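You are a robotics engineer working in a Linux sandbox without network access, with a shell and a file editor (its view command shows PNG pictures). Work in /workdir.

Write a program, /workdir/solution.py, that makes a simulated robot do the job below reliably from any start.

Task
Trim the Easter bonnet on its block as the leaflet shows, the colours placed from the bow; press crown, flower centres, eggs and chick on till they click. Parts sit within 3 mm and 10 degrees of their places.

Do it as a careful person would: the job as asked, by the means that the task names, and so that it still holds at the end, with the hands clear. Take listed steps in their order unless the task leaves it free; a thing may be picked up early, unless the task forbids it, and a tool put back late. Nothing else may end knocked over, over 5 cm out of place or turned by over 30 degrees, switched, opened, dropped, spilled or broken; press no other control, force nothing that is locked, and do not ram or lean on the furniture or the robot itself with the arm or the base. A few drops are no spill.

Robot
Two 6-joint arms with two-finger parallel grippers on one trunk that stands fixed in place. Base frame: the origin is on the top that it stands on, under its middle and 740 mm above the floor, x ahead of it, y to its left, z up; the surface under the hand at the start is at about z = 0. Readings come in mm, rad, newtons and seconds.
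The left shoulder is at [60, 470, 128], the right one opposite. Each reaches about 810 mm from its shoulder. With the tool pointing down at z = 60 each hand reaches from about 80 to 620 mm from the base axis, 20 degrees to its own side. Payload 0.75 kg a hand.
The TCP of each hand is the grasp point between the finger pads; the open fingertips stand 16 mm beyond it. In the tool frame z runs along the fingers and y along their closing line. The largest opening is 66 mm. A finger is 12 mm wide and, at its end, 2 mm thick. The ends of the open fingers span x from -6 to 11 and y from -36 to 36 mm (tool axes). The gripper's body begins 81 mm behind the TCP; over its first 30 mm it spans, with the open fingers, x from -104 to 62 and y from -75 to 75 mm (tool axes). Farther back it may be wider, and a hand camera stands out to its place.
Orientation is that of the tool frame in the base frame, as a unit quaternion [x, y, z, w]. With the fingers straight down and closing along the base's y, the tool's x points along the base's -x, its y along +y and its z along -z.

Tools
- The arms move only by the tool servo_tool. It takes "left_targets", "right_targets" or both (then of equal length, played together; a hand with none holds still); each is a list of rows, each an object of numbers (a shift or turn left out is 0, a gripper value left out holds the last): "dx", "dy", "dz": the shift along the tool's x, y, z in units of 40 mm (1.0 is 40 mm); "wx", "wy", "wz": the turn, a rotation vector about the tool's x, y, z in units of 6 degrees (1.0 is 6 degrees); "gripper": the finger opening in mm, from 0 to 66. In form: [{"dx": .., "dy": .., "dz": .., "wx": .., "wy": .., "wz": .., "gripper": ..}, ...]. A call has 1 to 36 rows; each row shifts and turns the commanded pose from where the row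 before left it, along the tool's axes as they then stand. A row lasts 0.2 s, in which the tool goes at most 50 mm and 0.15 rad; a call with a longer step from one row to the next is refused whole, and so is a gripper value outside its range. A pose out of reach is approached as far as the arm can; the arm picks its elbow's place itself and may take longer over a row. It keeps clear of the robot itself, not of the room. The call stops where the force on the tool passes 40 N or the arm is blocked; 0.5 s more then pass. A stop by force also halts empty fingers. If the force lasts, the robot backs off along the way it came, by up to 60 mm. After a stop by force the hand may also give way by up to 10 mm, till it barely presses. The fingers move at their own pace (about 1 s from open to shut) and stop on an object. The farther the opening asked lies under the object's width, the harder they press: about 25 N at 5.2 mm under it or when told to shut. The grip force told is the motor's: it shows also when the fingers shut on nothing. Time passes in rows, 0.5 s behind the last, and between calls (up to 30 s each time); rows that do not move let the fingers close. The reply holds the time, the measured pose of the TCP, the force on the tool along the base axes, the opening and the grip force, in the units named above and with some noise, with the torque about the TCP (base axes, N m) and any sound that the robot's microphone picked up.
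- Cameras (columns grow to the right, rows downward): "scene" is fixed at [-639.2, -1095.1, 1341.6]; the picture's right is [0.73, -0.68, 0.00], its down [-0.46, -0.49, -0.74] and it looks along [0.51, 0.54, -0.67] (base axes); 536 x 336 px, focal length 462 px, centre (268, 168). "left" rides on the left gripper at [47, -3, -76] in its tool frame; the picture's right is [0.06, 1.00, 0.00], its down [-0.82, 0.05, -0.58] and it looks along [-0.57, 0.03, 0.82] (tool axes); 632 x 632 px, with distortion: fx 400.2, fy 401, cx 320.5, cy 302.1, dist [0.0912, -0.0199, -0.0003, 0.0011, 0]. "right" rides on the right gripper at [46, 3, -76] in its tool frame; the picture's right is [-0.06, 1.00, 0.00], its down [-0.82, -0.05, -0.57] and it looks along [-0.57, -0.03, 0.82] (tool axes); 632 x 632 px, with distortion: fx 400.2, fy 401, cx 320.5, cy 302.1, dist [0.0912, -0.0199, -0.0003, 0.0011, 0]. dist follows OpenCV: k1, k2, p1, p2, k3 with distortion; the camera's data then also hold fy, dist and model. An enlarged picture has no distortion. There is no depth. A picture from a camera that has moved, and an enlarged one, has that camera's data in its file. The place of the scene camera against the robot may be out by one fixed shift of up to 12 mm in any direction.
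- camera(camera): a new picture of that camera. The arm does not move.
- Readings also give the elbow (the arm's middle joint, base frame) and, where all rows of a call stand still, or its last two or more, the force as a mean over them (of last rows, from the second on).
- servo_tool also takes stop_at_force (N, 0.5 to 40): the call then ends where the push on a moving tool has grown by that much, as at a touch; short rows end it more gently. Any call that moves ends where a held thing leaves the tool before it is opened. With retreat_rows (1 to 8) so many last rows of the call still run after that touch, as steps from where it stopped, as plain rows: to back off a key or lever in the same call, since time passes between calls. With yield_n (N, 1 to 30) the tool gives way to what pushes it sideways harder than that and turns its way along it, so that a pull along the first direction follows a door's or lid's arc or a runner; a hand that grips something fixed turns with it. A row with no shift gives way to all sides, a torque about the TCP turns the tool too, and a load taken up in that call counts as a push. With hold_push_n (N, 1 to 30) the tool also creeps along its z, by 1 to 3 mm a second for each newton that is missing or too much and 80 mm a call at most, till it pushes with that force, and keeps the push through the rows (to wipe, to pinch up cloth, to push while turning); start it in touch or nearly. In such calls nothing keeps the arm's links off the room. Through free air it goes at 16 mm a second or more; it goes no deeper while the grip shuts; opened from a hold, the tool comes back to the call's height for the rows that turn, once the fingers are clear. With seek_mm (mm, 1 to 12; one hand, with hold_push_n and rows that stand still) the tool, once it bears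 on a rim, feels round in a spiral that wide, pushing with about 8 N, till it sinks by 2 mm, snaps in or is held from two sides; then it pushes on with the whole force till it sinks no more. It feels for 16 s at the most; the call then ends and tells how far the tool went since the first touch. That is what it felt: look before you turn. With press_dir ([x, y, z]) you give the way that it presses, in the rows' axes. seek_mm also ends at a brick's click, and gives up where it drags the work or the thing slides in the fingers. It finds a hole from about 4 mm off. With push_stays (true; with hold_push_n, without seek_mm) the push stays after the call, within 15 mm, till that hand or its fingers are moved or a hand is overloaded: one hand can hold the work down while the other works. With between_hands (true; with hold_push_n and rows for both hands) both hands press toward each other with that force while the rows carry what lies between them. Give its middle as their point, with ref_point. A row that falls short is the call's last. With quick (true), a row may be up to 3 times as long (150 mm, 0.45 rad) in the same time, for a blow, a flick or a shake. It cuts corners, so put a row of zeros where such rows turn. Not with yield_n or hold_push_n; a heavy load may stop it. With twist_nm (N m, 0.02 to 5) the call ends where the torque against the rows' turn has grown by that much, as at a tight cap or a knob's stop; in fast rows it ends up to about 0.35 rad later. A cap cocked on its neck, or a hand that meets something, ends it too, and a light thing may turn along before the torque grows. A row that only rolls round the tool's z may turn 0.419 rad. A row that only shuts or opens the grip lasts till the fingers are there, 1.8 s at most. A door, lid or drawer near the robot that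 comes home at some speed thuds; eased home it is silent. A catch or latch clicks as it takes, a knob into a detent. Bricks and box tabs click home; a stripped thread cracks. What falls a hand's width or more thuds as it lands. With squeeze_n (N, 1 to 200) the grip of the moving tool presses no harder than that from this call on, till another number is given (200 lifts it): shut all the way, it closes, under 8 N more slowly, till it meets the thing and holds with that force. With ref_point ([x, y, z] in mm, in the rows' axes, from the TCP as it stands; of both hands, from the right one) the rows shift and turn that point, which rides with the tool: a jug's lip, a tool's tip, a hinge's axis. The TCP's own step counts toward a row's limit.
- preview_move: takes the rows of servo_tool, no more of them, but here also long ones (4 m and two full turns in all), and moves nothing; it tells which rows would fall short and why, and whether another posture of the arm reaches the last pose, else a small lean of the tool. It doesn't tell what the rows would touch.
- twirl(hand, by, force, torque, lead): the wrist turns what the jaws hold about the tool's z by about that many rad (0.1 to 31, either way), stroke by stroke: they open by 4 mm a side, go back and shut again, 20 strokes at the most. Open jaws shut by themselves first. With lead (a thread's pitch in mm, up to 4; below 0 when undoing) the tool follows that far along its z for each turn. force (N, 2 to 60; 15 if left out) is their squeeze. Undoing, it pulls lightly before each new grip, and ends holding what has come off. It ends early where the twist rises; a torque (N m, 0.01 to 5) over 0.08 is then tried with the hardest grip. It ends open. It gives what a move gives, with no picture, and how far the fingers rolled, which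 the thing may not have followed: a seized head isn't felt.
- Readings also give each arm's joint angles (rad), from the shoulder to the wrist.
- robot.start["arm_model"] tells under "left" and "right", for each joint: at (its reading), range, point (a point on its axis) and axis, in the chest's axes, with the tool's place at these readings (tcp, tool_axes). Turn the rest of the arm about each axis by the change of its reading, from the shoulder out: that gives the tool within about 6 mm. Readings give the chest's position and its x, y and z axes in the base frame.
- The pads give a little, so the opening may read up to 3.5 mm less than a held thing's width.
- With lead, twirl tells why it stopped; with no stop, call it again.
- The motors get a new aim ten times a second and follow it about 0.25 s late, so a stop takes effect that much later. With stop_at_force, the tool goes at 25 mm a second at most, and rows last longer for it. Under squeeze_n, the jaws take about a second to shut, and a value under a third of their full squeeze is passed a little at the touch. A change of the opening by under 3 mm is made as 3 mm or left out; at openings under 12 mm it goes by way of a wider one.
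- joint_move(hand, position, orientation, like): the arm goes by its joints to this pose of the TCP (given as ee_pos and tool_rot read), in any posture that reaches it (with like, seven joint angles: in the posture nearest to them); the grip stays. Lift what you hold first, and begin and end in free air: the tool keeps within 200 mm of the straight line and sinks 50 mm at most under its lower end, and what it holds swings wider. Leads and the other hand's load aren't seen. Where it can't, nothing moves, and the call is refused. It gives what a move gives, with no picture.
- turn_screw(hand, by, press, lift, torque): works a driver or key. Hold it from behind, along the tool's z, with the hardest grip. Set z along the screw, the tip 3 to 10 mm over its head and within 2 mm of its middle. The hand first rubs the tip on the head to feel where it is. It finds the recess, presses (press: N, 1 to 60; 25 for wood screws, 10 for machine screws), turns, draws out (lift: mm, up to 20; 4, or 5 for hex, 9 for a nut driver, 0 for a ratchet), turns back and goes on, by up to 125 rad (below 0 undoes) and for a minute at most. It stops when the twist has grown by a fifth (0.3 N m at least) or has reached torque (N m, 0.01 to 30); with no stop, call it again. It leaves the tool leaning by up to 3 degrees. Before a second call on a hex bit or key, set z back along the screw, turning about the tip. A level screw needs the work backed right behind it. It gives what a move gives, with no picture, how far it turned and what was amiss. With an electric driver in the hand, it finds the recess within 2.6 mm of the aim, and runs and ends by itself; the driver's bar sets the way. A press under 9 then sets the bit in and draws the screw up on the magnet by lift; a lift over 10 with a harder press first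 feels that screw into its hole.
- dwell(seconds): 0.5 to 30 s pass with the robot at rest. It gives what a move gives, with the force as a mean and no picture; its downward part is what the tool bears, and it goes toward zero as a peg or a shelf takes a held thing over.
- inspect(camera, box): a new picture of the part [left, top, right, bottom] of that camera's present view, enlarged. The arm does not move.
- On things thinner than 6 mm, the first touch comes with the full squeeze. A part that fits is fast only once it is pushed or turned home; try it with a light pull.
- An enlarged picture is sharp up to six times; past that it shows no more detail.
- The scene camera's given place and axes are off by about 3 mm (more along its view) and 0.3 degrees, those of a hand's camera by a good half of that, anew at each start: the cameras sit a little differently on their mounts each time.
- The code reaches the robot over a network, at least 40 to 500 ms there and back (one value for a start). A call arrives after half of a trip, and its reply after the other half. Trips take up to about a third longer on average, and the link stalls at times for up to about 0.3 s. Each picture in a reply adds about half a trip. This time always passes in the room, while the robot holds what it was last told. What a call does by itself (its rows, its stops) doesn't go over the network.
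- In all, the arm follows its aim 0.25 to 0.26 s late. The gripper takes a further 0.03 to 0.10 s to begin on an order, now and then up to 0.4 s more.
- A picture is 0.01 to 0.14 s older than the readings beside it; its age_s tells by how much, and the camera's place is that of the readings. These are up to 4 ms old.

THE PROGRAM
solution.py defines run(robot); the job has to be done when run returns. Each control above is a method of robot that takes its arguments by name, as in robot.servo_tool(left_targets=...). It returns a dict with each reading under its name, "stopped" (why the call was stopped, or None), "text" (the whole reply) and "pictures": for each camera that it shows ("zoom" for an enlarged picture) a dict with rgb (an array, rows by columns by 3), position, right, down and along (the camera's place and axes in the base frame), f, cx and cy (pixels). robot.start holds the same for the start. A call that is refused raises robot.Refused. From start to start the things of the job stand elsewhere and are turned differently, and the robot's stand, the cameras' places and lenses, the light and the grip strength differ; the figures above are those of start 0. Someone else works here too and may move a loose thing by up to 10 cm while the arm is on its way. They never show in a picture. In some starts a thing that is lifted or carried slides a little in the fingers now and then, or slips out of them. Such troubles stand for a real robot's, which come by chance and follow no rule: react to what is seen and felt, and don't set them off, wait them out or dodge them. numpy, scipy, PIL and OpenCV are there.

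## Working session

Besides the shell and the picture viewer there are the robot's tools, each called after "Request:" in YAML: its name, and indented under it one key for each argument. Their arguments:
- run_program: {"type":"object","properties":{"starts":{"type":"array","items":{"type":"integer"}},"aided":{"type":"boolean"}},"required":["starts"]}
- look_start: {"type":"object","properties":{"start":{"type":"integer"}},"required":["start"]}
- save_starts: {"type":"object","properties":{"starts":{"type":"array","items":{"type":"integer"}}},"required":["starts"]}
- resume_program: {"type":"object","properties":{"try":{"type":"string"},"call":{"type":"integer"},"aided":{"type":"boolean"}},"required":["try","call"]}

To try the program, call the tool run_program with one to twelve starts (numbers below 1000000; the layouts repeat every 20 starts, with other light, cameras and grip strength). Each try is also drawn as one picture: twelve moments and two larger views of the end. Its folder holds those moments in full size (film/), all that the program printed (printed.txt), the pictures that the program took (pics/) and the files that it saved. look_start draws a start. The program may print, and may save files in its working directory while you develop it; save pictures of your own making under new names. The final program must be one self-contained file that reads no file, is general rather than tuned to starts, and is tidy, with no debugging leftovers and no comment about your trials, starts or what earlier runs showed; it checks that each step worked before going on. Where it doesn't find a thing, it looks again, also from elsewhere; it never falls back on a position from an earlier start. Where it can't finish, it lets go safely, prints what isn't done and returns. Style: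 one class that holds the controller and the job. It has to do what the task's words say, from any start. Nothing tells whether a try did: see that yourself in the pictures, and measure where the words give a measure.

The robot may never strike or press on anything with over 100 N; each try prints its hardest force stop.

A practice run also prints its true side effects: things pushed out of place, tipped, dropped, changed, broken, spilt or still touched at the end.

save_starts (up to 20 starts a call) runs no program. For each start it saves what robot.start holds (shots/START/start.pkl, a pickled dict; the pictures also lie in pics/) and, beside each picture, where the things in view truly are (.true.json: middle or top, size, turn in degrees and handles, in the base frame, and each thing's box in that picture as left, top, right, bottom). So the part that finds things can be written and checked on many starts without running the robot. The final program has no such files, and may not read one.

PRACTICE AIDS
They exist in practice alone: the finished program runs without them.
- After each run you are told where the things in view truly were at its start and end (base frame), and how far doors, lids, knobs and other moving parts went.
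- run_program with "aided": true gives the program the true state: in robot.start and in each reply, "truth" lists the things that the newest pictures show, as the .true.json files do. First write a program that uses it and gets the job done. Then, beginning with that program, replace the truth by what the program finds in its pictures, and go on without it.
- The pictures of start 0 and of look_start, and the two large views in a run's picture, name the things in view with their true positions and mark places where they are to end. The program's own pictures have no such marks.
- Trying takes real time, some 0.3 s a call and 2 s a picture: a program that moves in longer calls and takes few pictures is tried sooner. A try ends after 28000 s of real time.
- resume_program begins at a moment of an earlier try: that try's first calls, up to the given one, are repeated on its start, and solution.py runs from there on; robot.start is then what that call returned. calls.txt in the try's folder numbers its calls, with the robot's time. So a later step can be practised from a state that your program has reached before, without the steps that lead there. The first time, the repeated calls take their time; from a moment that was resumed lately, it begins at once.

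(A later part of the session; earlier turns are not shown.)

```bash
cd /workdir; cat src/10_kin.py src/20_shapes.py
```

```text
"""Trim the Easter bonnet.  Lengths are in mm, angles in rad, poses are 4 x 4 matrices in the base frame."""
from types import SimpleNamespace

import cv2
import numpy as np
from scipy.spatial.transform import Rotation

DEG = np.pi / 180
UP = np.array([0., 0., 1.])

# ---------------------------------------------------------------- poses


def spin(axis, angle):
    """Rotation matrices about the x, y or z axis (0, 1, 2) for any array of angles."""
    c, s = np.cos(angle), np.sin(angle)
    i, j = (axis + 1) % 3, (axis + 2) % 3
    rot = np.zeros(np.shape(angle) + (3, 3))
    rot[..., axis, axis] = 1
    rot[..., i, i], rot[..., i, j], rot[..., j, i], rot[..., j, j] = c, -s, s, c
    return rot


def pose(pos=(0, 0, 0), rot=np.eye(3)):
    pos = np.asarray(pos, float)
    out = np.zeros(np.broadcast_shapes(pos.shape[:-1], rot.shape[:-2]) + (4, 4))
    out[..., :3, :3], out[..., :3, 3], out[..., 3, 3] = rot, pos, 1
    return out


def inv(frame):
    return np.linalg.inv(frame)


def carry(frame, points):
    return points @ np.swapaxes(frame[..., :3, :3], -1, -2) + frame[..., None, :3, 3]


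def shifted(frame, step):
    return pose(frame[..., :3, 3] + step, frame[..., :3, :3])


def turn(vector):
    return cv2.Rodrigues(np.asarray(vector, float))[0]


def nudged(frame, step):
    """The frame shifted by step[:3] and turned about its own origin by step[3:], both in base axes."""
    return pose(frame[:3, 3] + step[:3], turn(step[3:]) @ frame[:3, :3])


def gap(frame, start):
    """The step that nudges start into frame."""
    rot = Rotation.from_matrix(frame[:3, :3] @ start[:3, :3].T)
    return np.r_[frame[:3, 3] - start[:3, 3], rot.as_rotvec()]


def wrap(angle, period=2 * np.pi):
    return (angle + period / 2) % period - period / 2


def heading(vector):
    return np.arctan2(vector[..., 1], vector[..., 0])


def norm(vectors):
    return np.linalg.norm(vectors, axis=-1)


def tilt(frame):
    return np.arccos(np.clip(frame[..., 2, 2], -1, 1))


def downward(yaw, lean=0.):
    """Tool axes with the fingers down, leaning ahead along the heading yaw, and the camera behind them."""
    return spin(2, yaw) @ spin(1, np.pi - np.asarray(lean))


# ---------------------------------------------------------------- arms

HANDS = ("left", "right")
SHOULDER = {"left": np.array([60., 470., 128.]), "right": np.array([60., -470., 128.])}
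UPPER_ARM, FOREARM, HAND_LENGTH = np.array([59.5, 0., 300.]), 300., 199.8
JOINT_LOW = np.array([-2.9, -1.7, 0.42, -2.9, 0.3, -2.88])
JOINT_HIGH = np.array([2.9, 1.17, 3.0, 2.9, 2.1, 2.88])


def links(hand, q):
    """Pose of the TCP, and each joint's axis and a point on it, at the joint angles q."""
    waist = spin(2, q[..., 0])
    upper = waist @ spin(1, q[..., 1])
    fore = upper @ spin(1, q[..., 2])
    rolled = fore @ spin(2, q[..., 3])
    bent = rolled @ spin(1, q[..., 4])
    elbow = SHOULDER[hand] + upper @ UPPER_ARM
    wrist = elbow + FOREARM * fore[..., 2]
    shoulder = np.broadcast_to(SHOULDER[hand], elbow.shape)
    axes = np.stack([waist[..., 2], waist[..., 1], waist[..., 1], fore[..., 2], rolled[..., 1], bent[..., 2]], -2)
    points = np.stack([shoulder, shoulder, elbow, wrist, wrist, wrist], -2)
    return pose(wrist + HAND_LENGTH * bent[..., 2], bent @ spin(2, q[..., 5])), axes, points


def joints(hand, tool):
    """Joint angles (elbow up, wrist bent forward) for poses of the TCP; NaN where they are too far."""
    wrist = tool[..., :3, 3] - HAND_LENGTH * tool[..., :3, 2] - SHOULDER[hand]
    upper, crank = norm(UPPER_ARM), np.arctan2(UPPER_ARM[0], UPPER_ARM[2])
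    cos = (norm(wrist) ** 2 - upper ** 2 - FOREARM ** 2) / (2 * upper * FOREARM)
    bend = np.arccos(np.where(np.abs(cos) <= 1, cos, np.nan))
    rise = np.arctan2(norm(wrist[..., :2]), wrist[..., 2])
    rise = rise - np.arctan2(FOREARM * np.sin(bend), upper + FOREARM * np.cos(bend))
    rest = np.swapaxes(spin(2, heading(wrist)) @ spin(1, rise + bend), -1, -2) @ tool[..., :3, :3]
    return np.stack([heading(wrist), rise - crank, bend + crank, heading(rest[..., 2]), tilt(rest),
                     np.arctan2(rest[..., 2, 1], -rest[..., 2, 0])], -1)


# ---------------------------------------------------------------- shapes of the parts
# Each part's frame has its origin in the middle of its underside and z along its bore.


def circle(radius, z, count=48, at=(0, 0)):
    angle = np.arange(count) * 2 * np.pi / count
    return np.c_[at[0] + radius * np.cos(angle), at[1] + radius * np.sin(angle), np.full(count, float(z))]


def lathe(profile, count=36, at=(0, 0)):
    return np.vstack([circle(radius, z, count, at) for radius, z in profile])


def ball(centre, radii):
    return lathe([(np.sin(a), np.cos(a)) for a in np.linspace(0.1, np.pi - 0.1, 12)], 24) * radii + centre


def crease(radius, z, facing=(0, 1)):
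    """A circular edge, seen from the side that its face (outward, upward) is turned to."""
    return circle(radius, z), circle(*facing)


def shape(solids, creases, radius, height, period=0., marks=()):
    """Convex solids by colour (None is the part's own), sharp circles, and the turn that leaves the part alike."""
    return SimpleNamespace(solids=solids, creases=creases, radius=radius, height=height, period=period, marks=marks)


def cup(foot, waist, rise, floor, hole, root, slope, length, sheet, curl, widths, radius, height):
    """A disc with six petals; the first one points along x."""
    along, inward = np.array([np.cos(slope), 0, np.sin(slope)]), np.array([-np.sin(slope), 0, np.cos(slope)])
    stations = [0.1, 0.3, 0.45, 0.6, 0.72, 0.82, 0.9, 0.96, 1.]
    petal = np.array([[root, side * width, 0] + along * station * length + inward * (layer + curl * (side * width) ** 2)
                      for station, width in zip(stations, widths) for side in (-1, 0, 1) for layer in (0, sheet)])
    solids = [petal @ spin(2, k * np.pi / 3).T for k in range(6)] + [lathe([(foot, 0), (waist, rise)])]
    return shape({None: solids}, [crease(hole, floor)], radius, height, np.pi / 3)


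def tube(outer, inner, height):
    stave = np.array([[r * np.cos(a), r * np.sin(a), z] for r in (outer, inner) for a in (-0.11, 0, 0.11)
                      for z in (0, height)])
    staves = [stave @ spin(2, k * np.pi / 15).T for k in range(30)]
    return shape({None: staves}, [crease(inner, height), crease(outer, height)], outer, height)


def pin(angle, foot, top, radius, orbit):
    at = (orbit * np.cos(angle), orbit * np.sin(angle))
    return lathe([(radius, foot), (radius, top - 2.2), (0.9, top)], 12, at)


GEO = dict(
    leaf=dict(foot=19.5, waist=22., rise=4.5, floor=2.5, hole=2.4, root=18.5, slope=0.75, length=16., sheet=2., curl=0.012,
              widths=[9., 10., 10., 8.7, 7., 5.2, 3.2, 1.5, 0.2], radius=30., height=12.),
    large=dict(foot=13.5, waist=17., rise=6., floor=2.5, hole=2.4, root=13., slope=0.92, length=20.5, sheet=2., curl=0.015,
               widths=[6.5, 8.3, 9.2, 9.5, 9., 7.8, 6., 3.8, 0.8], radius=25.5, height=17.),
    small=dict(foot=8.5, waist=11., rise=6., floor=2.5, hole=2.4, root=8.3, slope=1.1, length=18., sheet=1.8, curl=0.02,
               widths=[4.2, 5.2, 5.8, 6., 5.7, 5., 3.9, 2.5, 0.6], radius=16.5, height=17.),
    egg=dict(r=[6.5, 9.8, 11.8, 12.4, 12., 10.5, 8.3, 5.7, 2.2], top=33., s0=14.3, s1=16.5, sr=12.5),
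    centre=dict(r=[5.8, 7.3, 8., 8., 7.6, 6.3], top=26.),
    chick=dict(r=[7., 11., 13., 13., 11., 7.], head=[3., 0, 31.5], hr=8.7, wing=[0., 12., 16.], wr=[6.5, 2.2, 4.5]),
    crown=dict(r0=27.5, r1=27.5, z1=28., r2=25., top=36., pin=52., pr=1.95),
    band=dict(outer=31., inner=28., height=13.),
    nest=dict(r=[19., 22., 21.8, 20.], z=[0., 4., 9., 13.], inner=16.5, floor=2.5, hole=2.4),
    block=dict(top=38., post=20., chamfer=1.),
    brim=dict(sheet=2., orbit=66., stem=25., peg=18., pr=1.95, inner=21., outer=23.5, collar=17.4, bow=[85., 6., 13., 5.]),
)


def build_shapes(geo):
    out = {k: cup(**geo[k]) for k in ("leaf", "large", "small")}
    g = geo["egg"]
    out["egg"] = shape({None: [lathe(zip(g["r"], np.array([0, .1, .24, .4, .55, .7, .83, .93, 1.]) * g["top"]))]},
                       [crease(g["sr"], g["s0"], (1, 0)), crease(g["sr"], g["s1"], (1, 0)), crease(g["r"][0], 0, (0, -1))], 12.7, 34.,
                       marks=[("white", crease(g["sr"], (g["s0"] + g["s1"]) / 2, (1, 0)))])
    g = geo["centre"]
    out["centre"] = shape({None: [lathe(zip(g["r"], np.array([0, .15, .38, .62, .85, 1.]) * g["top"]))]},
                          [crease(g["r"][-1], g["top"]), crease(g["r"][0], 0, (0, -1))], 8., 24.)
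    g = geo["chick"]
    out["chick"] = shape({None: [lathe(zip(g["r"], [0, 3.5, 9, 15, 21, 26])), ball(g["head"], g["hr"]),
                                 ball(g["wing"], g["wr"]), ball(np.multiply(g["wing"], [1, -1, 1]), g["wr"])]},
                         [crease(g["r"][0], 0, (0, -1))], 13.5, 40., 2 * np.pi)
    g = geo["crown"]
    out["crown"] = shape({None: [lathe([(g["r0"], 0), (g["r1"], g["z1"]), (g["r2"], g["top"])], 60)],
                          "darker": [pin(0, g["top"] + 2, g["pin"], g["pr"], 0)]}, [crease(g["r2"], g["top"])], 27.5, 52.)
    out["band"] = tube(**geo["band"])
    g = geo["nest"]
    out["nest"] = shape({None: [lathe(zip(g["r"], g["z"]))]}, [crease(g["hole"], g["floor"]), crease(g["inner"], g["z"][-1])], 22.5, 13.)
    g = geo["block"]
    out["block"] = shape({None: [lathe([(78, 0), (78, g["top"] - g["chamfer"]), (78 - g["chamfer"], g["top"])], 120), lathe([(g["post"], 40), (g["post"], 55), (10, 67)])]},
                         [crease(78 - g["chamfer"] / 2, g["top"] - g["chamfer"] / 2)], 78., 67.)
    g = geo["brim"]
    bx, bw, bl, bh = g["bow"]
    out["brim"] = shape({None: [lathe([(95, 0), (95, g["sheet"])], 150)],
                         "darker": [pin((20 + 60 * k) * DEG, 6, g["stem" if k % 2 else "peg"], g["pr"], g["orbit"]) for k in range(6)],
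                         "red": [np.array([[bx + i * w, s * y, z] for i in (-1, 1) for w, y in ((bw, bl), (bw / 3, 0)) for z in (2, bh)]) for s in (-1, 1)]},
                        [crease(g["inner"], g["collar"]), crease(g["outer"], g["collar"])], 95., 26., 2 * np.pi)
    return out


SHAPES = build_shapes(GEO)
FINGERTIP = np.array([3.7, 0., 17.])    # between the very ends of the fingers, in the tool frame


def finger_section(back):
    """Corners of a finger's cross-section that far back from its end, with y counted from the end's inner face."""
    return np.array([[x, y, FINGERTIP[2] - back] for x in (-1.1 - 0.384 * back, 8.5 + 0.203 * back)
                     for y in (0.109 * back, 1.8 + 0.435 * back)])


def fingers(opening, backs=(0, 20, 40, 60)):
    finger = np.vstack([finger_section(back) for back in backs]) + [0, opening / 2, 0]
    return shape({None: [finger, finger * [1, -1, 1]]}, [], 0, 0)
```

```bash
cd /workdir; cat src/30_vision.py
```

```text
# ---------------------------------------------------------------- pictures

TABLE_RGB = np.array([106., 122., 133.])
# Stretches of log(red / green) and log(blue / green), counted from the table's, that each colour covers.
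HUES = {"table": (-0.03, 0.02, 0.03, -0.03), "white": (0.14, -0.12, 0.2, -0.2), "blue": (-0.2, 0.15, -0.36, 0.23),
        "purple": (0.28, 0.36, 0.48, 0.72), "lilac": (0.25, 0.1, 0.36, 0.29), "pink": (0.42, 0., 0.68, 0.07),
        "red": (0.95, 0.15, 1.25, 0.35), "orange": (0.66, -0.58, 0.8, -0.92), "brown": (0.37, -0.24, 0.5, -0.42),
        "wood": (0.36, -0.42, 0.5, -0.62), "straw": (0.23, -0.43, 0.29, -0.7), "gold": (0.3, -0.92, 0.32, -1.3),
        "green": (-0.1, -0.34, -0.5, -0.59), "lime": (-0.28, -0.56, -0.47, -0.7)}
LABEL = {name: k for k, name in enumerate([*HUES, "dark"])}
AKIN = {"green": ["lime"], "lime": ["green"], "wood": ["brown"], "brown": ["wood"]}
FRINGE = {"straw": ["white"], "gold": ["straw"], "wood": ["straw"], "orange": ["brown", "red"]}    # what rims and shaded sides look like


def hue_table():
    grid = np.stack(np.meshgrid(*[np.arange(-160, 160) / 100] * 2, indexing="ij"), -1)
    away = []
    for ends in HUES.values():
        start, span = np.array(ends[:2]), np.subtract(ends[2:], ends[:2])
        away.append(norm(grid - start - np.clip((grid - start) @ span / (span @ span), 0, 1)[..., None] * span))
    return np.argmin(away, 0).astype(np.uint8)


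HUE_TABLE = hue_table()


def table_colour(pictures):
    """The table's colour in one camera's pictures: the most common bluish tint between the picture's top and the fingers."""
    pixels = np.vstack([cv2.blur(p["rgb"], (5, 5))[:200:4, ::4].reshape(-1, 3) for p in pictures]).astype(float)
    pixels = pixels[pixels.mean(1) > 0.6 * np.median(pixels.mean(1))]
    blue = np.log((pixels[:, 2] + 8) / (pixels[:, 0] + 8))
    return np.median(pixels[np.abs(blue - np.percentile(blue, 80)) < 0.08], 0)


def given_frame(picture):
    left, _, right = np.linalg.svd(np.array([picture["right"], picture["down"], picture["along"]], float).T)
    return pose(picture["position"], left @ right)


def make_view(picture, table):
    rgb = cv2.GaussianBlur(picture["rgb"].astype(np.float32), (0, 0), 0.7) * np.float32(TABLE_RGB / table)
    log = np.log(cv2.GaussianBlur(rgb, (0, 0), 0.7) + 8) - np.float32(np.log(TABLE_RGB + 8))
    red, blue = log[..., 0] - log[..., 1], log[..., 2] - log[..., 1]
    label = HUE_TABLE[np.clip(red * 100 + 160.5, 0, 319).astype(int), np.clip(blue * 100 + 160.5, 0, 319).astype(int)]
    label[(label <= LABEL["white"]) & (log.mean(2) < -0.8)] = LABEL["dark"]
    return SimpleNamespace(rgb=rgb, label=label, frame=given_frame(picture), size=np.array(label.shape[::-1]),
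                           focal=np.array([picture["f"], picture.get("fy", picture["f"])]),
                           centre=np.array([picture["cx"], picture["cy"]]) - 0.5,
                           dist=np.array(picture.get("dist", np.zeros(5)), float))


def project(view, points):
    local = (points - view.frame[:3, 3]) @ view.frame[:3, :3]
    x, y = np.moveaxis(local[..., :2] / np.maximum(local[..., 2:], 1.), -1, 0)
    k1, k2, p1, p2 = view.dist[:4]
    r2 = np.minimum(x * x + y * y, 2.)
    gain = 1 + k1 * r2 + k2 * r2 * r2
    return np.stack([x * gain + 2 * p1 * x * y + p2 * (r2 + 2 * x * x),
                     y * gain + 2 * p2 * x * y + p1 * (r2 + 2 * y * y)], -1) * view.focal + view.centre


def at_height(view, pixel, z):
    """Where the ray through a pixel meets the level z; None if it doesn't."""
    matrix = np.array([[view.focal[0], 0, view.centre[0]], [0, view.focal[1], view.centre[1]], [0, 0, 1]])
    ray = view.frame[:3, :3] @ np.r_[cv2.undistortPoints(np.array([[pixel]], float), matrix, view.dist)[0, 0], 1]
    return view.frame[:3, 3] + ray * (z - view.frame[2, 3]) / ray[2] if ray[2] < -0.2 * norm(ray) else None


def labels_at(view, pixels):
    """Colour labels at the pixels; what lies off the picture counts as dark, like the fingers."""
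    index = np.rint(pixels).astype(int)
    inside = ((index >= 0) & (index < view.size)).all(-1)
    index = np.where(inside[..., None], index, 0)
    return np.where(inside, view.label[index[..., 1], index[..., 0]], LABEL["dark"])


def is_colour(labels, colour, fringe=False):
    names = [colour, *AKIN.get(colour, []), *(FRINGE.get(colour, []) if fringe else [])]
    return np.isin(np.arange(len(LABEL)), [LABEL[name] for name in names])[labels]


def outline(view, solids, frame):
    """Points of the part, with their picture normals, along the outline that convex solids have together."""
    points, normals, pixels, polygons = [], [], [], []
    for solid in solids:
        flat = project(view, carry(frame, solid))
        hull = cv2.convexHull(flat.astype(np.float32), returnPoints=False)[:, 0]
        after = np.roll(hull, -1)
        side = flat[after] - flat[hull]
        length = norm(side) + 1e-9
        ends = np.r_[0, np.cumsum(length)]
        count = int(np.clip(ends[-1] / 3, 8, 240))
        walked = (np.arange(count) + 0.5) * ends[-1] / count
        k = np.searchsorted(ends, walked) - 1
        share = ((walked - ends[k]) / length[k])[:, None]
        points.append(solid[hull[k]] * (1 - share) + solid[after[k]] * share)
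        pixels.append(flat[hull[k]] + side[k] * share)
        normals.append(side[k, ::-1] * [1, -1] / length[k, None])
        polygons.append(np.rint(np.clip(flat[hull], -4000, 4000) * 16).astype(np.int32))
    points, normals, pixels = np.vstack(points), np.vstack(normals), np.vstack(pixels)
    covered = np.zeros(view.label.shape, np.uint8)
    for polygon in polygons:
        cv2.fillConvexPoly(covered, polygon, 1, shift=4)
    beyond = np.clip(np.rint(pixels + 2 * normals), 0, view.size - 1).astype(int)
    free = covered[beyond[:, 1], beyond[:, 0]] == 0
    return points[free], normals[free]


def facing(view, ring, frame):
    points, faces = ring
    sight = carry(inv(frame), view.frame[None, :3, 3]) - points
    return np.sum(sight * faces, 1) > 0.3 * norm(sight)


def find_edges(view, points, normals, reach, colour):
    """Look along each normal for an edge: one that leaves the colour (or a "darker" thing), else the sharpest.

    Returns the pixels found, where one was found, and where the picture was clear enough to tell."""
    start = project(view, points)
    step = max(0.5, reach / 12)
    offsets = np.arange(-np.ceil(reach / step) - 6, np.ceil(reach / step) + 7) * step
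    line = start[:, None] + normals[:, None] * offsets[:, None]
    profile = cv2.remap(view.rgb, *np.moveaxis(np.float32(line), -1, 0), cv2.INTER_LINEAR, borderMode=cv2.BORDER_REPLICATE)
    slope = norm(profile[:, 2:] - profile[:, :-2]) / (2 * step)
    before, peak, after = slope[:, 4:-6], slope[:, 5:-5], slope[:, 6:-4]
    score = np.minimum(peak, 12 + peak / 4) * ((peak >= before) & (peak > after) & (peak > 2.5))
    score = score / (1 + (offsets[6:-6] / reach) ** 2)
    labels = labels_at(view, line)
    dark = labels == LABEL["dark"]
    hidden = dark[:, 11:-1] & dark[:, 12:] | dark[:, :-12] & dark[:, 1:-11]
    hidden &= colour != "dark"
    if colour in ("dark", "darker"):
        score = score * ((profile[:, 7:-5] - profile[:, 5:-7]).sum(-1) > 0)
    elif colour:
        own = is_colour(labels, colour, True).astype(float)
        inner = (own[:, :-12] + own[:, 2:-10] + own[:, 4:-8]) / 3
        outer = (own[:, 8:-4] + own[:, 10:-2] + own[:, 12:]) / 3
        score = score * np.minimum(1, 1.5 * inner) * (1 - 0.85 * outer)
    rows, best = np.arange(len(start)), score.argmax(1)
    before, peak, after = before[rows, best], peak[rows, best], after[rows, best]
    offset = offsets[6:-6][best] + step * np.clip((before - after) / np.minimum(2 * (before - 2 * peak + after), -1e-6), -1, 1)
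    found = (score[rows, best] > 0.6) & ~hidden[rows, best]
    return start + normals * offset[:, None], found, found | ~hidden[:, hidden.shape[1] // 2]


def match_edges(view, form, colour, frame, reach):
    """Rows of [point of the part, picture normal, pixel found, is of the outline], and the outline's clear length."""
    rows, clear = [np.zeros((0, 8))], 0
    for tint, solids in form.solids.items():
        points, normals = outline(view, solids, frame)
        if len(points) and (tint is None or reach <= 8):
            pixels, found, seen = find_edges(view, carry(frame, points), normals, reach, tint or colour)
            rows.append(np.c_[points, normals, pixels, np.full(len(points), tint is None)][found])
            clear += seen.sum() * (tint is None)
    scale = view.focal[0] / norm(frame[:3, 3] - view.frame[:3, 3])
    for ring in form.creases if reach <= 4 else ():
        flat = project(view, carry(frame, ring[0]))
        along = np.roll(flat, -1, 0) - np.roll(flat, 1, 0)
        keep = facing(view, ring, frame)
        keep &= np.arange(len(keep)) % max(1, int(5 / np.mean(norm(along)) + 0.5)) == 0
        if keep.any() and scale > 1.5:
            normals = along[keep, ::-1] * [1, -1] / (norm(along[keep])[:, None] + 1e-9)
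            pixels, found, _ = find_edges(view, carry(frame, ring[0][keep]), normals, min(reach, 0.8 * scale), None)
            rows.append(np.c_[ring[0][keep], normals, pixels, np.zeros(keep.sum())][found])
    return np.vstack(rows), clear


def misfit(view, rows, frame):
    """How far the matched edges lie off the part's, and how that changes with a nudge of the part."""
    points = carry(frame, rows[:, :3])
    across = np.sum(project(view, points + np.vstack([np.zeros(3), np.eye(3) / 100])[:, None]) * rows[:, 3:5], -1)
    pull = (across[1:] - across[0]).T * 100
    return np.sum(rows[:, 5:7] * rows[:, 3:5], 1) - across[0], np.c_[pull, np.cross(points - frame[:3, 3], pull)]


def fit(views, form, colour, frame, slack, reaches=(8, 4, 2.5, 2)):
    """Lay the part's edges on those of the pictures, letting its pose give by about slack (three shifts, three turns).

    Returns its pose, the information on that, the share of the clear outline that fits, and how many points do."""
    prior, firmness = frame, np.diag(1 / np.square(slack))
    for reach in reaches:
        matches = [match_edges(view, form, colour, frame, reach) for view in views]
        for width in (reach / 2, reach / 4, reach / 5):
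            information, pull, good = np.zeros((6, 6)), firmness @ gap(prior, frame), 0
            for view, (rows, _) in zip(views, matches):
                error, slope = misfit(view, rows, frame)
                weight = min(1, 50 / (len(rows) + 1)) / (width ** 2 + error ** 2) * width ** 2 / (width ** 2 + error ** 2)
                information += slope.T @ (slope * weight[:, None])
                pull += slope.T @ (error * weight)
                good += np.sum((np.abs(error) < 1.) * rows[:, 7])
            frame = nudged(frame, np.linalg.solve(information + firmness, pull))
    return SimpleNamespace(frame=frame, information=information, points=good,
                           share=good / (sum(clear for _, clear in matches) + 3))


def search(view, form, colour, stances, around):
    """Slide the part's silhouette over the picture, by up to around mm from each of these poses (all at one spot).

    Returns (agreement from -1 to 1, pose) for each of them, the best first."""
    middle = carry(stances[0], np.array([[0, 0, form.height / 2]]))[0]
    sight = middle - view.frame[:3, 3]
    grain = max(form.radius, form.height / 2) / 20
    axes = np.linalg.qr(np.c_[sight, view.frame[:3, :2]])[0]
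    axes = (axes * np.sign(axes[:, 0] @ sight))[:, [1, 2, 0]]
    half, margin = 30, int(around / grain) + 1
    lens = SimpleNamespace(frame=pose(view.frame[:3, 3], axes), focal=norm(sight) / grain, centre=half, dist=np.zeros(5))
    steps = np.arange(-half - margin, half + margin + 1) * grain
    labels = labels_at(view, project(view, middle + steps[:, None] * axes[:, 0] + steps[:, None, None] * axes[:, 1]))
    clear = np.float32(labels != LABEL["dark"])
    own = np.float32(is_colour(labels, colour))
    exact = np.float32(labels == LABEL[colour])
    results = []
    for stance in stances:
        body = np.zeros((2 * half + 1,) * 2, np.uint8)
        for solid in form.solids[None]:
            hull = cv2.convexHull(np.float32(project(lens, carry(stance, solid))))
            cv2.fillConvexPoly(body, np.int32(hull * 16), 1, shift=4)
        body = cv2.erode(body, np.ones((2, 2)), anchor=(0, 0)) & cv2.erode(body, np.ones((2, 2)), anchor=(1, 1))
        rim = np.float32(cv2.dilate(body, np.ones((7, 7))) - body)
        body = np.float32(body)
        overlap = lambda image, mask: cv2.matchTemplate(image, mask / mask.sum(), cv2.TM_CCORR)
        score = overlap(own * 0.8 + exact * 0.2 + (1 - clear) * 0.55, body) - 0.5 * overlap(own + (1 - clear) * 0.3, rim)
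        for tint, ring in form.marks:
            mark = np.zeros_like(body)
            dots = np.rint(project(lens, carry(stance, ring[0][facing(view, ring, stance)]))).astype(int)
            mark[dots[:, 1], dots[:, 0]] = 1
            if len(dots):
                score += 0.3 * overlap(clear - own, mark)
        row, column = np.unravel_index(score.argmax(), score.shape)
        ray = sight + ((column - margin) * axes[:, 0] + (row - margin) * axes[:, 1]) * grain
        results.append((float(score.max()), shifted(stance, ray * sight[2] / ray[2] - sight)))
    return sorted(results, key=lambda result: -result[0])
```

```bash
cd /workdir; cat src/35_detect.py
```

```text
# ---------------------------------------------------------------- finding things

COUNT = {("block", "wood"): 1, ("brim", "straw"): 1, ("crown", "straw"): 1, ("band", "lilac"): 1, ("nest", "brown"): 1,
         ("leaf", "green"): 3, ("large", "pink"): 1, ("large", "lilac"): 1, ("large", "purple"): 1,
         ("small", "purple"): 1, ("small", "white"): 1, ("small", "pink"): 1, ("centre", "gold"): 3,
         ("chick", "gold"): 1, ("egg", "blue"): 1, ("egg", "orange"): 1, ("egg", "lime"): 1}
ROLLING = ("egg", "centre", "chick")
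WORK_AREA = (np.array([150., 100.]), 800.)


def middle(kind, frame):
    return frame[..., :3, 3] + frame[..., :3, 2] * SHAPES[kind].height / 2


def standing(place, yaw):
    return pose(place, spin(2, yaw))


def lying(kind, place, yaw):
    """The part on its side with its middle over the place and its top toward the heading yaw; the chick lies face down."""
    form, rot = SHAPES[kind], spin(2, yaw) @ spin(1, np.pi / 2)
    return pose(place + UP * form.radius - rot[..., 2] * form.height / 2, rot)


def stances(kind, place):
    """The ways in which the part may rest at that place."""
    period = SHAPES[kind].period if kind != "brim" else 0
    upright = [standing(place, yaw) for yaw in (np.arange(6) * period / 6 if period else [0.])]
    return upright + [lying(kind, place, yaw) for yaw in np.arange(16 * (kind in ROLLING)) * np.pi / 8]


def silhouette(view, form, frame):
    mask = np.zeros(view.label.shape, np.uint8)
    for solid in form.solids[None]:
        hull = cv2.convexHull(np.float32(np.clip(project(view, carry(frame, solid)), -4000, 4000)))
        cv2.fillConvexPoly(mask, np.int32(hull * 16), 1, shift=4)
    return mask


def hide(view, form, frame, margin=2):
    """Mark what this shape covers in the picture as not to be seen."""
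    view.label[cv2.dilate(silhouette(view, form, frame), np.ones((2 * margin + 1,) * 2)) > 0] = LABEL["dark"]


def bow_heading(view, frame):
    """Heading of the red bow on a brim that lies at that pose; None if the picture doesn't show it."""
    angle = np.arange(360) * DEG
    arcs = np.stack([circle(radius, 5, 360) for radius in range(80, 92, 2)])
    red = np.mean(labels_at(view, project(view, carry(frame, arcs))) == LABEL["red"], 0)
    if red.sum() < 3:
        return None
    return heading(frame[:3, 0]) + np.angle(red @ np.exp(1j * angle))


def judge(view, sort, found):
    """Add how much of the fitted part shows, has its colour, and has bare table around it; and one figure for all that."""
    form = SHAPES[sort[0]]
    labels = view.label[silhouette(view, form, found.frame) > 0]
    clear = labels != LABEL["dark"]
    points, normals = outline(view, form.solids[None], found.frame)
    around = labels_at(view, project(view, carry(found.frame, points)) + 4 * normals)
    found.sort, found.view, found.area = sort, view, clear.sum()
    found.shown = np.mean(labels_at(view, project(view, carry(found.frame, points)) - 3 * normals) != LABEL["dark"])
    found.filled = is_colour(labels, sort[1], True).sum() / (clear.sum() + 1)
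    found.bare = np.sum(around == LABEL["table"]) / (np.sum(around != LABEL["dark"]) + 1)
    found.quality = found.share * found.filled
    return found


def slack_of(kind, frame):
    """How far the pose of a resting part is free to differ from the one assumed."""
    return np.r_[20, 20, 6 if kind in ROLLING else 1, [0.15 if tilt(frame) > 0.1 else 0.01] * 2, 0.3]


def examine(view, sort, place, around, doubt=0.):
    """The best fit of this sort of part within about around mm of the place. Doubt (0 to 1) is that in the camera's pose."""
    kind, colour = sort
    form = SHAPES[kind]
    ranked = search(view, form, colour, stances(kind, place), around)
    best = None
    for score, frame in ranked[:3 if kind in ROLLING else 1]:
        if score < max(0.45, ranked[0][0] - 0.12):
            break
        slack = slack_of(kind, frame) + doubt * np.array([0, 0, 30, 0.08, 0.08, 0])
        size = form.radius * view.focal[0] / norm(frame[:3, 3] - view.frame[:3, 3])
        coarse = [size * 0.3 * doubt + 8, size * 0.15 * doubt + 8] if doubt > 0.5 else []
        found = fit([view], form, colour, frame, slack, [*coarse, max(4, size / 8), 4, 2.5, 2])
        if kind == "brim" and (bow := bow_heading(view, found.frame)) is not None:
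            frame = found.frame @ standing(np.zeros(3), bow - heading(found.frame[:3, 0]))
            found = fit([view], form, colour, frame, slack, (5, 3, 2, 2))
            found.bow = True
        judge(view, sort, found)
        found.quality += 0.5 * (score - ranked[0][0])
        if best is None or found.quality > best.quality:
            best = found
    return best


def spot(view, sorts, doubt=0., near=None):
    """All parts of these sorts that the picture shows on the table (within a (centre, radius), if given)."""
    results, bare = [], cv2.integral(np.uint8(view.label == LABEL["table"]))
    for colour in dict.fromkeys(sort[1] for sort in sorts):
        mask = np.uint8(view.label == LABEL[colour] if colour == "lime" else is_colour(view.label, colour))
        for _ in range(3):
            mask = cv2.morphologyEx(cv2.morphologyEx(mask, cv2.MORPH_CLOSE, np.ones((3, 3))), cv2.MORPH_OPEN, np.ones((3, 3)))
            count, blobs, stats, centres = cv2.connectedComponentsWithStats(mask)
            for k in range(1, count):
                left, top = np.maximum(stats[k, :2] - stats[k, 2:4].max(), 0)
                right, bottom = np.minimum(stats[k, :2] + stats[k, 2:4] + stats[k, 2:4].max(), view.size)
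                on_table = bare[bottom, right] - bare[top, right] - bare[bottom, left] + bare[top, left] > stats[k, 4] / 2
                fits = []
                for sort in (sort for sort in sorts if sort[1] == colour and stats[k, 4] > 30 and on_table):
                    form = SHAPES[sort[0]]
                    place = at_height(view, centres[k], min(form.radius, form.height / 2))
                    if place is None or norm(place[:2] - (near or WORK_AREA)[0][:2]) > (near or WORK_AREA)[1]:
                        continue
                    distance = norm(place - view.frame[:3, 3])
                    fill = stats[k, 4] * (distance / view.focal[0]) ** 2 / (np.pi * form.radius ** 2)
                    if distance < 650 and view.frame[2, 3] > 0.45 * distance and 0.2 < fill < 5:
                        fits.append(examine(view, sort, np.r_[place[:2], 0], form.radius * 1.2, doubt))
                best = max(filter(None, fits), key=lambda found: found.quality, default=None)
                if best and best.quality > 0.35 and best.shown > 0.3:
                    results.append(best)
                    mask[cv2.dilate(silhouette(view, SHAPES[best.sort[0]], best.frame), np.ones((5, 5))) > 0] = 0
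                else:
                    mask[blobs == k] = 0
    return results


def coloured(view, sort, frame):
    """The share of the part's silhouette that has its colour; None if the picture shows less than half of it."""
    form = SHAPES[sort[0]]
    points = np.vstack(form.solids[None])[::7]
    points = carry(frame, points if sort[0] == "band" else points * 0.75 + np.array([0, 0, points[:, 2].mean()]) * 0.25)
    labels = labels_at(view, project(view, points))
    clear = (labels != LABEL["dark"]) & ((points - view.frame[:3, 3]) @ view.frame[:3, 2] > 20)
    return np.mean(is_colour(labels[clear], sort[1], True)) if clear.mean() > 0.5 else None


def apart(one, other):
    return norm(middle(one.sort[0], one.frame) - middle(other.sort[0], other.frame))


def clash(one, other):
    """Whether these two can't both be where they seem to be."""
    sizes = sorted(SHAPES[found.sort[0]].radius for found in (one, other))
    nested = (one.sort[0] in ROLLING) != (other.sort[0] in ROLLING) and one.sort[1] != other.sort[1]
    return apart(one, other) < 0.7 * sum(sizes) and not nested


def gather(sightings, views, known=()):
    """Merge what several pictures show into things, and keep the best attested ones that are not among the known."""
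    groups = []
    for found in sorted(sightings, key=lambda found: -found.quality * found.points ** 0.3):
        alike = [group for group in groups if group[0].sort == found.sort and clash(group[0], found)]
        alike[0].append(found) if alike else groups.append([found])
    candidates = []
    for group in groups:
        sort, form, shown = group[0].sort, SHAPES[group[0].sort[0]], [found.view for found in group[:5]]
        trials = [fit(shown, form, sort[1], found.frame, slack_of(sort[0], found.frame), (5, 3, 2))
                  for found in group[:3 if sort[0] in ROLLING else 1]]
        best = max(trials, key=lambda trial: trial.share)
        shares = [share for view in views if (share := coloured(view, sort, best.frame)) is not None]
        if shares and np.median(shares) > 0.5:
            score = np.mean(shares) * np.sqrt(len(group)) * np.mean([found.quality for found in group[:3]]) * best.share
            candidates.append(SimpleNamespace(sort=sort, kind=sort[0], frame=best.frame, score=score))
    things = list(known)
    for thing in sorted(candidates, key=lambda thing: -thing.score):
        wanted = sum(other.sort == thing.sort for other in things) < COUNT[thing.sort]
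        if wanted and thing.score > 0.2 and not any(clash(thing, other) for other in things):
            things.append(thing)
    return things[len(known):]


# ---------------------------------------------------------------- calibration
# An arm's errors: six joint offsets, the sag of three joints, and nudges of its stand and of its camera.

ERROR_SPREAD = np.r_[0.02, 0.02, 0.02, 0.05, 0.04, 0.06, 0.002, 0.002, 0.01, [6.] * 3, [0.008] * 3, 0.3, 0.3, 0.5, [0.004] * 3]


def gravity(hand, q):
    """Roughly the torque of the arm's weight on each joint, in N m."""
    tool, axes, points = links(hand, q)
    masses = [(7.8, 3, points[..., 1, :] * 0.35 + points[..., 2, :] * 0.65),
              (7.4, 3, points[..., 2, :] * 0.45 + points[..., 3, :] * 0.55),
              (8.8, 5, points[..., 3, :] + 80 * tool[..., :3, 2])]
    torque = np.zeros(q.shape)
    for (weight, _, centre), last in zip(masses, (2, 3, 5)):
        moment = np.cross(centre[..., None, :] - points, [0, 0, -weight / 1000])
        torque[..., :last] += np.sum(moment * axes, -1)[..., :last]
    return torque


def joint_error(hand, q, errors):
    return errors[:6] + gravity(hand, q) * [0, errors[6], errors[7], errors[8], errors[8], 0]


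def stand(hand, errors):
    return nudged(pose(SHOULDER[hand]), errors[9:15]) @ pose(-SHOULDER[hand])


def true_tool(hand, q, errors):
    return stand(hand, errors) @ links(hand, q + joint_error(hand, q, errors))[0]


def true_camera(hand, q, mount, errors):
    return true_tool(hand, q, errors) @ nudged(pose(FINGERTIP), errors[15:]) @ pose(-FINGERTIP) @ mount


def true_joints(hand, tool, errors):
    """The joint readings at which the TCP truly has that pose."""
    q = joints(hand, inv(stand(hand, errors)) @ tool)
    return q - joint_error(hand, q, errors)


def mount_by_fingers(views, mount, opening):
    """The camera's pose on the tool, put right by where the fingers are in all of these pictures."""
    view = SimpleNamespace(**{**vars(views[0]), "frame": mount, "rgb": np.median([view.rgb for view in views], 0)})
    return inv(fit([view], fingers(opening), "dark", pose(), [3, 3, 3, 0.001, 0.001, 0.001], (24, 12, 6, 3, 2)).frame) @ mount


def calibrate(sightings, mounts, errors):
    """Both arms' errors, from fits of things that stand on the table and that several pictures show."""
    marks, index = [], []
    for found in sightings:
        near = [k for k, mark in enumerate(marks) if mark.sort == found.sort
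                and (COUNT[mark.sort] == 1 or norm(mark.frame[:2, 3] - found.frame[:2, 3]) < 35)]
        index.append(near[0] if near else len(marks))
        marks += [] if near else [found]
    index = np.array(index)
    local = np.array([inv(found.view.frame) @ found.frame for found in sightings])
    q = np.array([found.view.q for found in sightings])
    left = np.array([found.view.hand == "left" for found in sightings])
    period = np.array([np.pi / 3 * (SHAPES[found.sort[0]].period == np.pi / 3) for found in sightings])
    roots = []
    for found, turns in zip(sightings, period):
        floor = np.diag(np.square([0.25, 0.25, 0.25, 0.002, 0.002, 0.005 if turns else 10.]))
        axes = np.kron(np.eye(2), found.view.frame[:3, :3])
        firm = axes.T @ found.information @ inv(np.eye(6) + floor @ found.information) @ axes
        values, vectors = np.linalg.eigh((firm + firm.T) / 2)
        roots.append(np.sqrt(np.maximum(values, 0))[:, None] * vectors.T)
    roots, size = np.array(roots), len(ERROR_SPREAD)

    def residuals(x):
        cameras = np.zeros_like(local)
        for hand, mine, own in zip(HANDS, (left, ~left), x[:2 * size].reshape(2, -1) * ERROR_SPREAD):
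            cameras[mine] = true_camera(hand, q[mine], mounts[hand], own)
        frames, mark = cameras @ local, x[2 * size:].reshape(-1, 3)[index]
        off = np.c_[frames[:, :2, 3] - mark[:, :2], frames[:, 2, 3], -frames[:, 1, 2], frames[:, 0, 2],
                    wrap(heading(frames[:, :3, 0]) - mark[:, 2] / 50, np.pi / 3) * (period > 0)]
        return (roots @ (off.reshape(-1, 2, 3) @ cameras[:, :3, :3]).reshape(-1, 6, 1))[..., 0]

    x = np.r_[np.concatenate([errors[hand] / ERROR_SPREAD for hand in HANDS]),
              np.ravel([[*mark.frame[:2, 3], 50 * heading(mark.frame[:3, 0])] for mark in marks])]
    prior = np.r_[np.ones(2 * size), np.zeros(3 * len(marks))]
    for width in (100, 30, 10, 5, 3, 3, 3, 3):
        now = residuals(x)
        weight = 1 / np.sqrt(1 + np.sum(now ** 2, 1, keepdims=True) / width ** 2)
        slope = np.array([((residuals(x + step) - now) * weight).ravel() for step in np.eye(len(x)) * 1e-4]) * 1e4
        x = x - np.linalg.solve(slope @ slope.T + np.diag(prior + 1e-4), slope @ (now * weight).ravel() + prior * x)
    return dict(zip(HANDS, x[:2 * size].reshape(2, -1) * ERROR_SPREAD)), norm(residuals(x))
```

```bash
cd /workdir; cat src/40_space.py dev.py exp/x.py exp/e10.py tmp/t7.py
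```

```text
# ---------------------------------------------------------------- room to move

CELL, CORNER, CELLS = 2.5, np.array([-300., -900.]), (420, 760)
GRID = CORNER + CELL * np.stack(np.meshgrid(*map(np.arange, CELLS), indexing="ij"), -1)
TIERS = np.array([0, 4, 8, 11.5, 14, 18, 26, 35, 44, 56, 68, 82, 97, 125, 160, 200, 250, 300, 380, 900])
CLUTTER_HEIGHT, RACK_HEIGHT, BOARD_SLOPE = 68., 11., 3.5


def paint(heights, outline_points, height):
    """Raise the map to that height within the convex hull of the points."""
    hull = cv2.convexHull(np.float32((outline_points[:, 1::-1] - CORNER[::-1]) / CELL))
    mask = cv2.fillConvexPoly(np.zeros(CELLS, np.uint8), np.int32(hull * 16), 1, shift=4) > 0
    heights[mask] = np.maximum(heights[mask], height)


def chart_room(views, things):
    """Height map of all that isn't a part of the job, from where the pictures show bare table and where they don't."""
    ground = np.dstack([GRID, np.zeros(CELLS)])
    bare, brown, other, shaded = np.zeros((4, *CELLS))
    for view in views:
        sight = ground - view.frame[:3, 3]
        steep = (sight @ view.frame[:3, 2] > 0.6 * norm(sight)) & (view.frame[2, 3] > 0.35 * norm(sight))
        pixels, masked = project(view, ground), SimpleNamespace(size=view.size, label=view.label.copy())
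        plain = labels_at(view, pixels)
        for thing in things:
            if (thing.frame[:3, 3] - view.frame[:3, 3]) @ view.frame[:3, 2] > 100:
                masked.label[cv2.dilate(silhouette(view, SHAPES[thing.kind], thing.frame), np.ones((11, 11))) > 0] = LABEL["dark"]
        labels = labels_at(masked, pixels)
        bare += steep * (plain == LABEL["table"])
        brown += steep * (labels == LABEL["brown"])
        other += steep * ~np.isin(labels, [LABEL["table"], LABEL["dark"]])
        shaded += steep * (labels != plain)
    free = np.uint8((bare > 0.1 * other) | (shaded > 0) & (other == 0))
    free = cv2.morphologyEx(cv2.morphologyEx(free, cv2.MORPH_OPEN, np.ones((2, 2))), cv2.MORPH_CLOSE, np.ones((2, 2)))
    heights = np.where(free, 0, CLUTTER_HEIGHT)
    count, blobs = cv2.connectedComponents(cv2.morphologyEx(np.uint8(brown > 0.5 * other) & ~free, cv2.MORPH_OPEN, np.ones((3, 3))))
    for k in range(1, count):
        _, sides, _ = cv2.minAreaRect(np.float32(GRID[blobs == k]))
        if max(sides) > 120 and 20 < min(sides) < 60 and GRID[blobs == k][:, 0].mean() > 350:
            strip = np.zeros(CELLS)
            paint(strip, GRID[blobs == k], 1)
            heights[(cv2.dilate(strip, np.ones((7, 7))) > 0) & (heights > 0)] = RACK_HEIGHT
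    low = cv2.morphologyEx(np.uint8(heights <= RACK_HEIGHT), cv2.MORPH_OPEN, np.ones((5, 5)))
    count, blobs, stats, _ = cv2.connectedComponentsWithStats(low)
    table = blobs == 1 + stats[1:, 4].argmax()
    beyond = GRID[..., 0] - np.max(np.where(table, GRID[..., 0], -1e3), 0)
    heights = np.where((beyond > 0) & (GRID[..., 0] > 400), np.minimum(20 + BOARD_SLOPE * beyond, 900), heights)
    heights[GRID[..., 1] > GRID[table][:, 1].max()] = 900
    for centre, radius, height in (((0, 0), 52, 40), ((0, 0), 30, 900), (SHOULDER["left"], 100, 60), (SHOULDER["right"], 100, 60)):
        paint(heights, circle(radius, 0, at=centre), height)
    return heights
import pickle,glob,sys,time
for _f in sorted(glob.glob('/workdir/src/[1-4]*.py')): exec(compile(open(_f).read(),_f,'exec'))
np.set_printoptions(precision=2,suppress=True,linewidth=200)
SG={'left':np.array([-1,1,1,-1,1,-1.]),'right':np.ones(6)}
def loadrun(run):
    L=pickle.load(open(f'/workdir/runs/{run}/log.pkl','rb'));P={}
    for g in L:
        if g[0]=='pic':
            p=dict(g[3]);p['rgb']=cv2.imread(f'/workdir/runs/{run}/x_{g[1]}.png')[:,:,::-1].copy();p['cam']=g[2];p['read']=g[4];p['truth']=g[5];P[g[1]]=p
    return L[0][1],P
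def draw(view,fits,scale=1,box=None):
    im=cv2.resize(np.clip(view.rgb[:,:,::-1],0,255).astype(np.uint8),None,fx=scale,fy=scale,interpolation=cv2.INTER_CUBIC)
    for form,frame,*txt in fits:
        P=[outline(view,s,frame)[0] for s in form.solids.values()]+[r[0][facing(view,r,frame)] for r in form.creases]
        for u in project(view,carry(frame,np.vstack(P))): cv2.circle(im,tuple(int(v) for v in np.clip((u+.5)*scale,-999,9999)),0 if scale<2 else 1,(0,0,255),-1)
        if txt: cv2.putText(im,txt[0],tuple(int(v) for v in np.clip(project(view,frame[:3,3])*scale+8,-999,9999)),0,.4,(255,255,255))
    return im
PAL=np.array([(110,140,160),(240,240,240),(0,90,255),(90,0,160),(200,150,255),(255,120,170),(255,0,0),(255,128,0),(110,50,20),(200,150,90),(230,230,130),(255,210,0),(0,110,30),(90,255,60),(0,0,0)],np.uint8)[:,::-1]
def sheet(ims,cols,name='/workdir/tmp/m.png'):
    H=max(i.shape[0] for i in ims);W=max(i.shape[1] for i in ims);M=np.zeros((-(-len(ims)//cols)*H,cols*W,3),np.uint8)
    for k,i in enumerate(ims): M[k//cols*H:k//cols*H+i.shape[0],k%cols*W:k%cols*W+i.shape[1]]=i
    cv2.imwrite(name,M)
def mounts_of(st,P):
    out={}
    for h in HANDS:
        M=[inv(links(h,np.array(p['read'][h+'_joint angles'])[[0,1,3,4,5,6]]*SG[h])[0])@given_frame(p) for p in P.values() if p['cam']==h]
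        if M: out[h]=pose(np.median([m[:3,3] for m in M],0),Rotation.from_matrix([m[:3,:3] for m in M]).mean().as_matrix())
        else: out[h]=pose()
    return out
def views_of(run,pick=lambda n:True):
    st,P=loadrun(run);mounts=mounts_of(st,P);V={}
    tabs={h:table_colour([p for p in P.values() if p['cam']==h and 'dist' in p]) for h in HANDS if any(p['cam']==h for p in P.values())}
    for n,p in P.items():
        if not pick(n): continue
        v=make_view(p,tabs[p['cam']]);v.hand=p['cam'];v.name=n;v.truth=p['truth'];v.read=p['read'];v.given=v.frame
        v.q=joints(v.hand,v.frame@inv(mounts[v.hand]));V[n]=v
    for h in HANDS:
        W=[v for v in V.values() if v.hand==h and v.dist.any() and v.read[h+'_grip_width']>65][:12]
        if len(W)>2: mounts[h]=mount_by_fingers(W,mounts[h],66)
    for v in V.values():
        T=links(v.hand,v.q)[0];v.frame=T@mounts[v.hand];hide(v,fingers(v.read[v.hand+'_grip_width'],(0,20,40,60,85)),T)
    return st,V,mounts
def place(V,mounts,err):
    for v in V.values(): v.frame=true_camera(v.hand,v.q,mounts[v.hand],err[v.hand])
def auto_cal(V,mounts,log=False):
    err={h:np.zeros(21) for h in HANDS}
    for doubt,sorts in((1.,[s for s in COUNT if s[0] in('block','brim','large','leaf')]),(.2,[s for s in COUNT if s[0] not in ROLLING])):
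        t=time.time();S=[f for v in V.values() if v.dist.any() for f in spot(v,sorts,doubt)];n=len(S);A=S
        S=[f for f in S if f.quality>.6 and f.bare>.4 and f.shown>.45];t1=time.time()
        err,r=calibrate(S,mounts,err)
        for f in A: f.local=inv(f.view.frame)@f.frame
        place(V,mounts,err)
        for f in A: f.frame=f.view.frame@f.local
        if log: print(n,len(S),[sum(f.view.hand==h for f in S) for h in HANDS],'res',np.percentile(r,[50,75,90,100]),f'{t1-t:.1f}s {time.time()-t1:.1f}s')
    return err,SimpleNamespace(good=S,all=A)

import os,json
if os.path.exists('/workdir/tmp/geo.json') and 'GEO' in globals(): GEO=json.load(open('/workdir/tmp/geo.json'));SHAPES=build_shapes(GEO)
import pickle
np.set_printoptions(precision=2,suppress=True,linewidth=200)
class X:
    def __init__(s,robot):
        s.r=robot;s.last=robot.start;s.aim={h:s.q(h) for h in HANDS};s.log=[('start',{k:v for k,v in robot.start.items() if k!='pictures'})]
        s.bias=np.array([0,-9,0,0,0,0])/1e3;s.band=np.array([6,12,8,5,5,8])/1e3
    def q(s,h): return np.array(s.last[h+'_joint angles'])[[0,1,3,4,5,6]]*([-1,1,1,-1,1,-1] if h=='left' else 1)
    def play(s,h,aims,tag='',**kw):
        for i in range(0,len(aims),36):
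            A=np.array(aims[i:i+36]);T=links(h,np.vstack([s.aim[h],A]))[0];D=inv(T[:-1])@T[1:]
            V=np.c_[D[:,:3,3]/40,Rotation.from_matrix(D[:,:3,:3]).as_rotvec()/(6*DEG)]
            q0=s.q(h)
            s.last=s.r.servo_tool(**{h+'_targets':[dict(zip(['dx','dy','dz','wx','wy','wz'],map(float,v))) for v in V]},**kw)
            s.aim[h]=A[-1]
            if s.last['stopped']: print('STOP',tag,s.last['stopped']);s.aim[h]=s.q(h)
        s.log.append(('go',h,tag,np.array(aims),q0,s.q(h),s.last['time_s'],s.last['stopped'],s.last[h+'_force']))
    def go(s,h,q,hold=1,relax=True,step=40,tag=''):
        q=np.array(q,float);q0=s.q(h);T=links(h,np.linspace(q0,q,11))[0];D=inv(T[:-1])@T[1:]
        n=int(np.ceil(10*max(norm(D[:,:3,3]).max()/step,Rotation.from_matrix(D[:,:3,:3]).magnitude().max()/.11,.01)))
        lead=s.band*np.clip((q-q0)/.0005,-1,1)
        s.play(h,[q0+(q-q0)*min(1,(i+1)/n)+s.bias+lead for i in range(n+hold)]+[q+s.bias]*relax,tag)
        s.log[-1]+=(q,)
    def pic(s,name,cam,box=None):
        r=s.r.camera(camera=cam) if box is None else s.r.inspect(camera=cam,box=[int(v) for v in box])
        p=list(r['pictures'].values())[0];cv2.imwrite(f'x_{name}.png',p['rgb'][:,:,::-1])
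        s.log.append(('pic',name,cam,{k:v for k,v in p.items() if k!='rgb'},{k:v for k,v in s.last.items() if k not in('pictures','truth')},r.get('truth')))
    def dwell(s,h,t,tag):
        q0=s.q(h);s.last=s.r.dwell(seconds=t);s.log.append(('dwell',h,tag,s.aim[h],q0,s.q(h),s.last['time_s']))
def cfg(h,az,r,z,lean,roll,side=0):
    az*=DEG;T=pose([*(SHOULDER[h][:2]+r*np.array([np.cos(az),np.sin(az)])),z],spin(2,az)@spin(0,side*DEG)@downward(0,lean*DEG)@spin(2,roll*DEG))
    q=joints(h,T);assert (q>JOINT_LOW).all() and (q<JOINT_HIGH).all(),(q,az,r,z,lean);return q
def run(robot):
    import os
    print(os.getcwd(),os.path.exists('/workdir/tmp/geo.json'))
    x=X(robot)
    x.go('right',cfg('right',20,300,300,0,0));x.go('left',cfg('left',-20,300,300,0,0))
    x.go('right',cfg('right',62,300,215,55,0))
    for k,roll in enumerate((-60,30,120,-150,-15)):
        x.go('left',cfg('left',-62,500,135,0,roll));x.pic(f'g{k}','right');x.pic(f'z{k}','right',[150,80,490,420])
    x.last=robot.servo_tool(left_targets=[dict(gripper=0)])
    for k,roll in enumerate((-60,30)):
        x.go('left',cfg('left',-62,500,135,0,roll));x.pic(f'c{k}','right',[150,80,490,420])
    x.go('left',cfg('left',-62,400,135,0,0))
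    for w in(66,50,40,30,22,14,0):
        x.last=robot.servo_tool(left_targets=[dict(gripper=w)]*3,right_targets=[dict(gripper=w)]*3);x.pic(f'fl{w}','left');x.pic(f'fr{w}','right')
        print(w,x.last['left_grip_width'],x.last['right_grip_width'],x.last['left_finger_force'],x.last['time_s'])
    print(x.last['text'])
    pickle.dump(x.log,open('log.pkl','wb'))
exec(open('/workdir/dev.py').read())
cv2.setNumThreads(1)
for run in sys.argv[1:]:
    st,V,mounts=views_of(run);err,S=auto_cal(V,mounts,True);W=[v for v in V.values() if v.dist.any()]
    t=time.time();F=[f for v in W for f in spot(v,[s for s in COUNT if s[0] in ROLLING],0.)];t1=time.time()
    T=gather(S.all+F,W);print(run,'spot %.1f gather %.1f'%(t1-t,time.time()-t1),len(T),[s for s in COUNT if sum(t.sort==s for t in T)<COUNT[s]])
    TT={(t['name'],tuple(t['centre'])) for v in V.values() for t in v.truth or []};out=[]
    for t in T:
        d=min([norm(np.array(c[:2])-middle(t.kind,t.frame)[:2]) for n,c in TT]);out.append(f'{t.kind}/{t.sort[1][:3]} {t.score:.1f} {d:.0f}'+(' z%.0f t%.0f'%(middle(t.kind,t.frame)[2],tilt(t.frame)/DEG) if t.kind in ROLLING else ''))
    print('   ','; '.join(out))
    pickle.dump((err,T),open(f'tmp/c2_{run}.pkl','wb'))
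```

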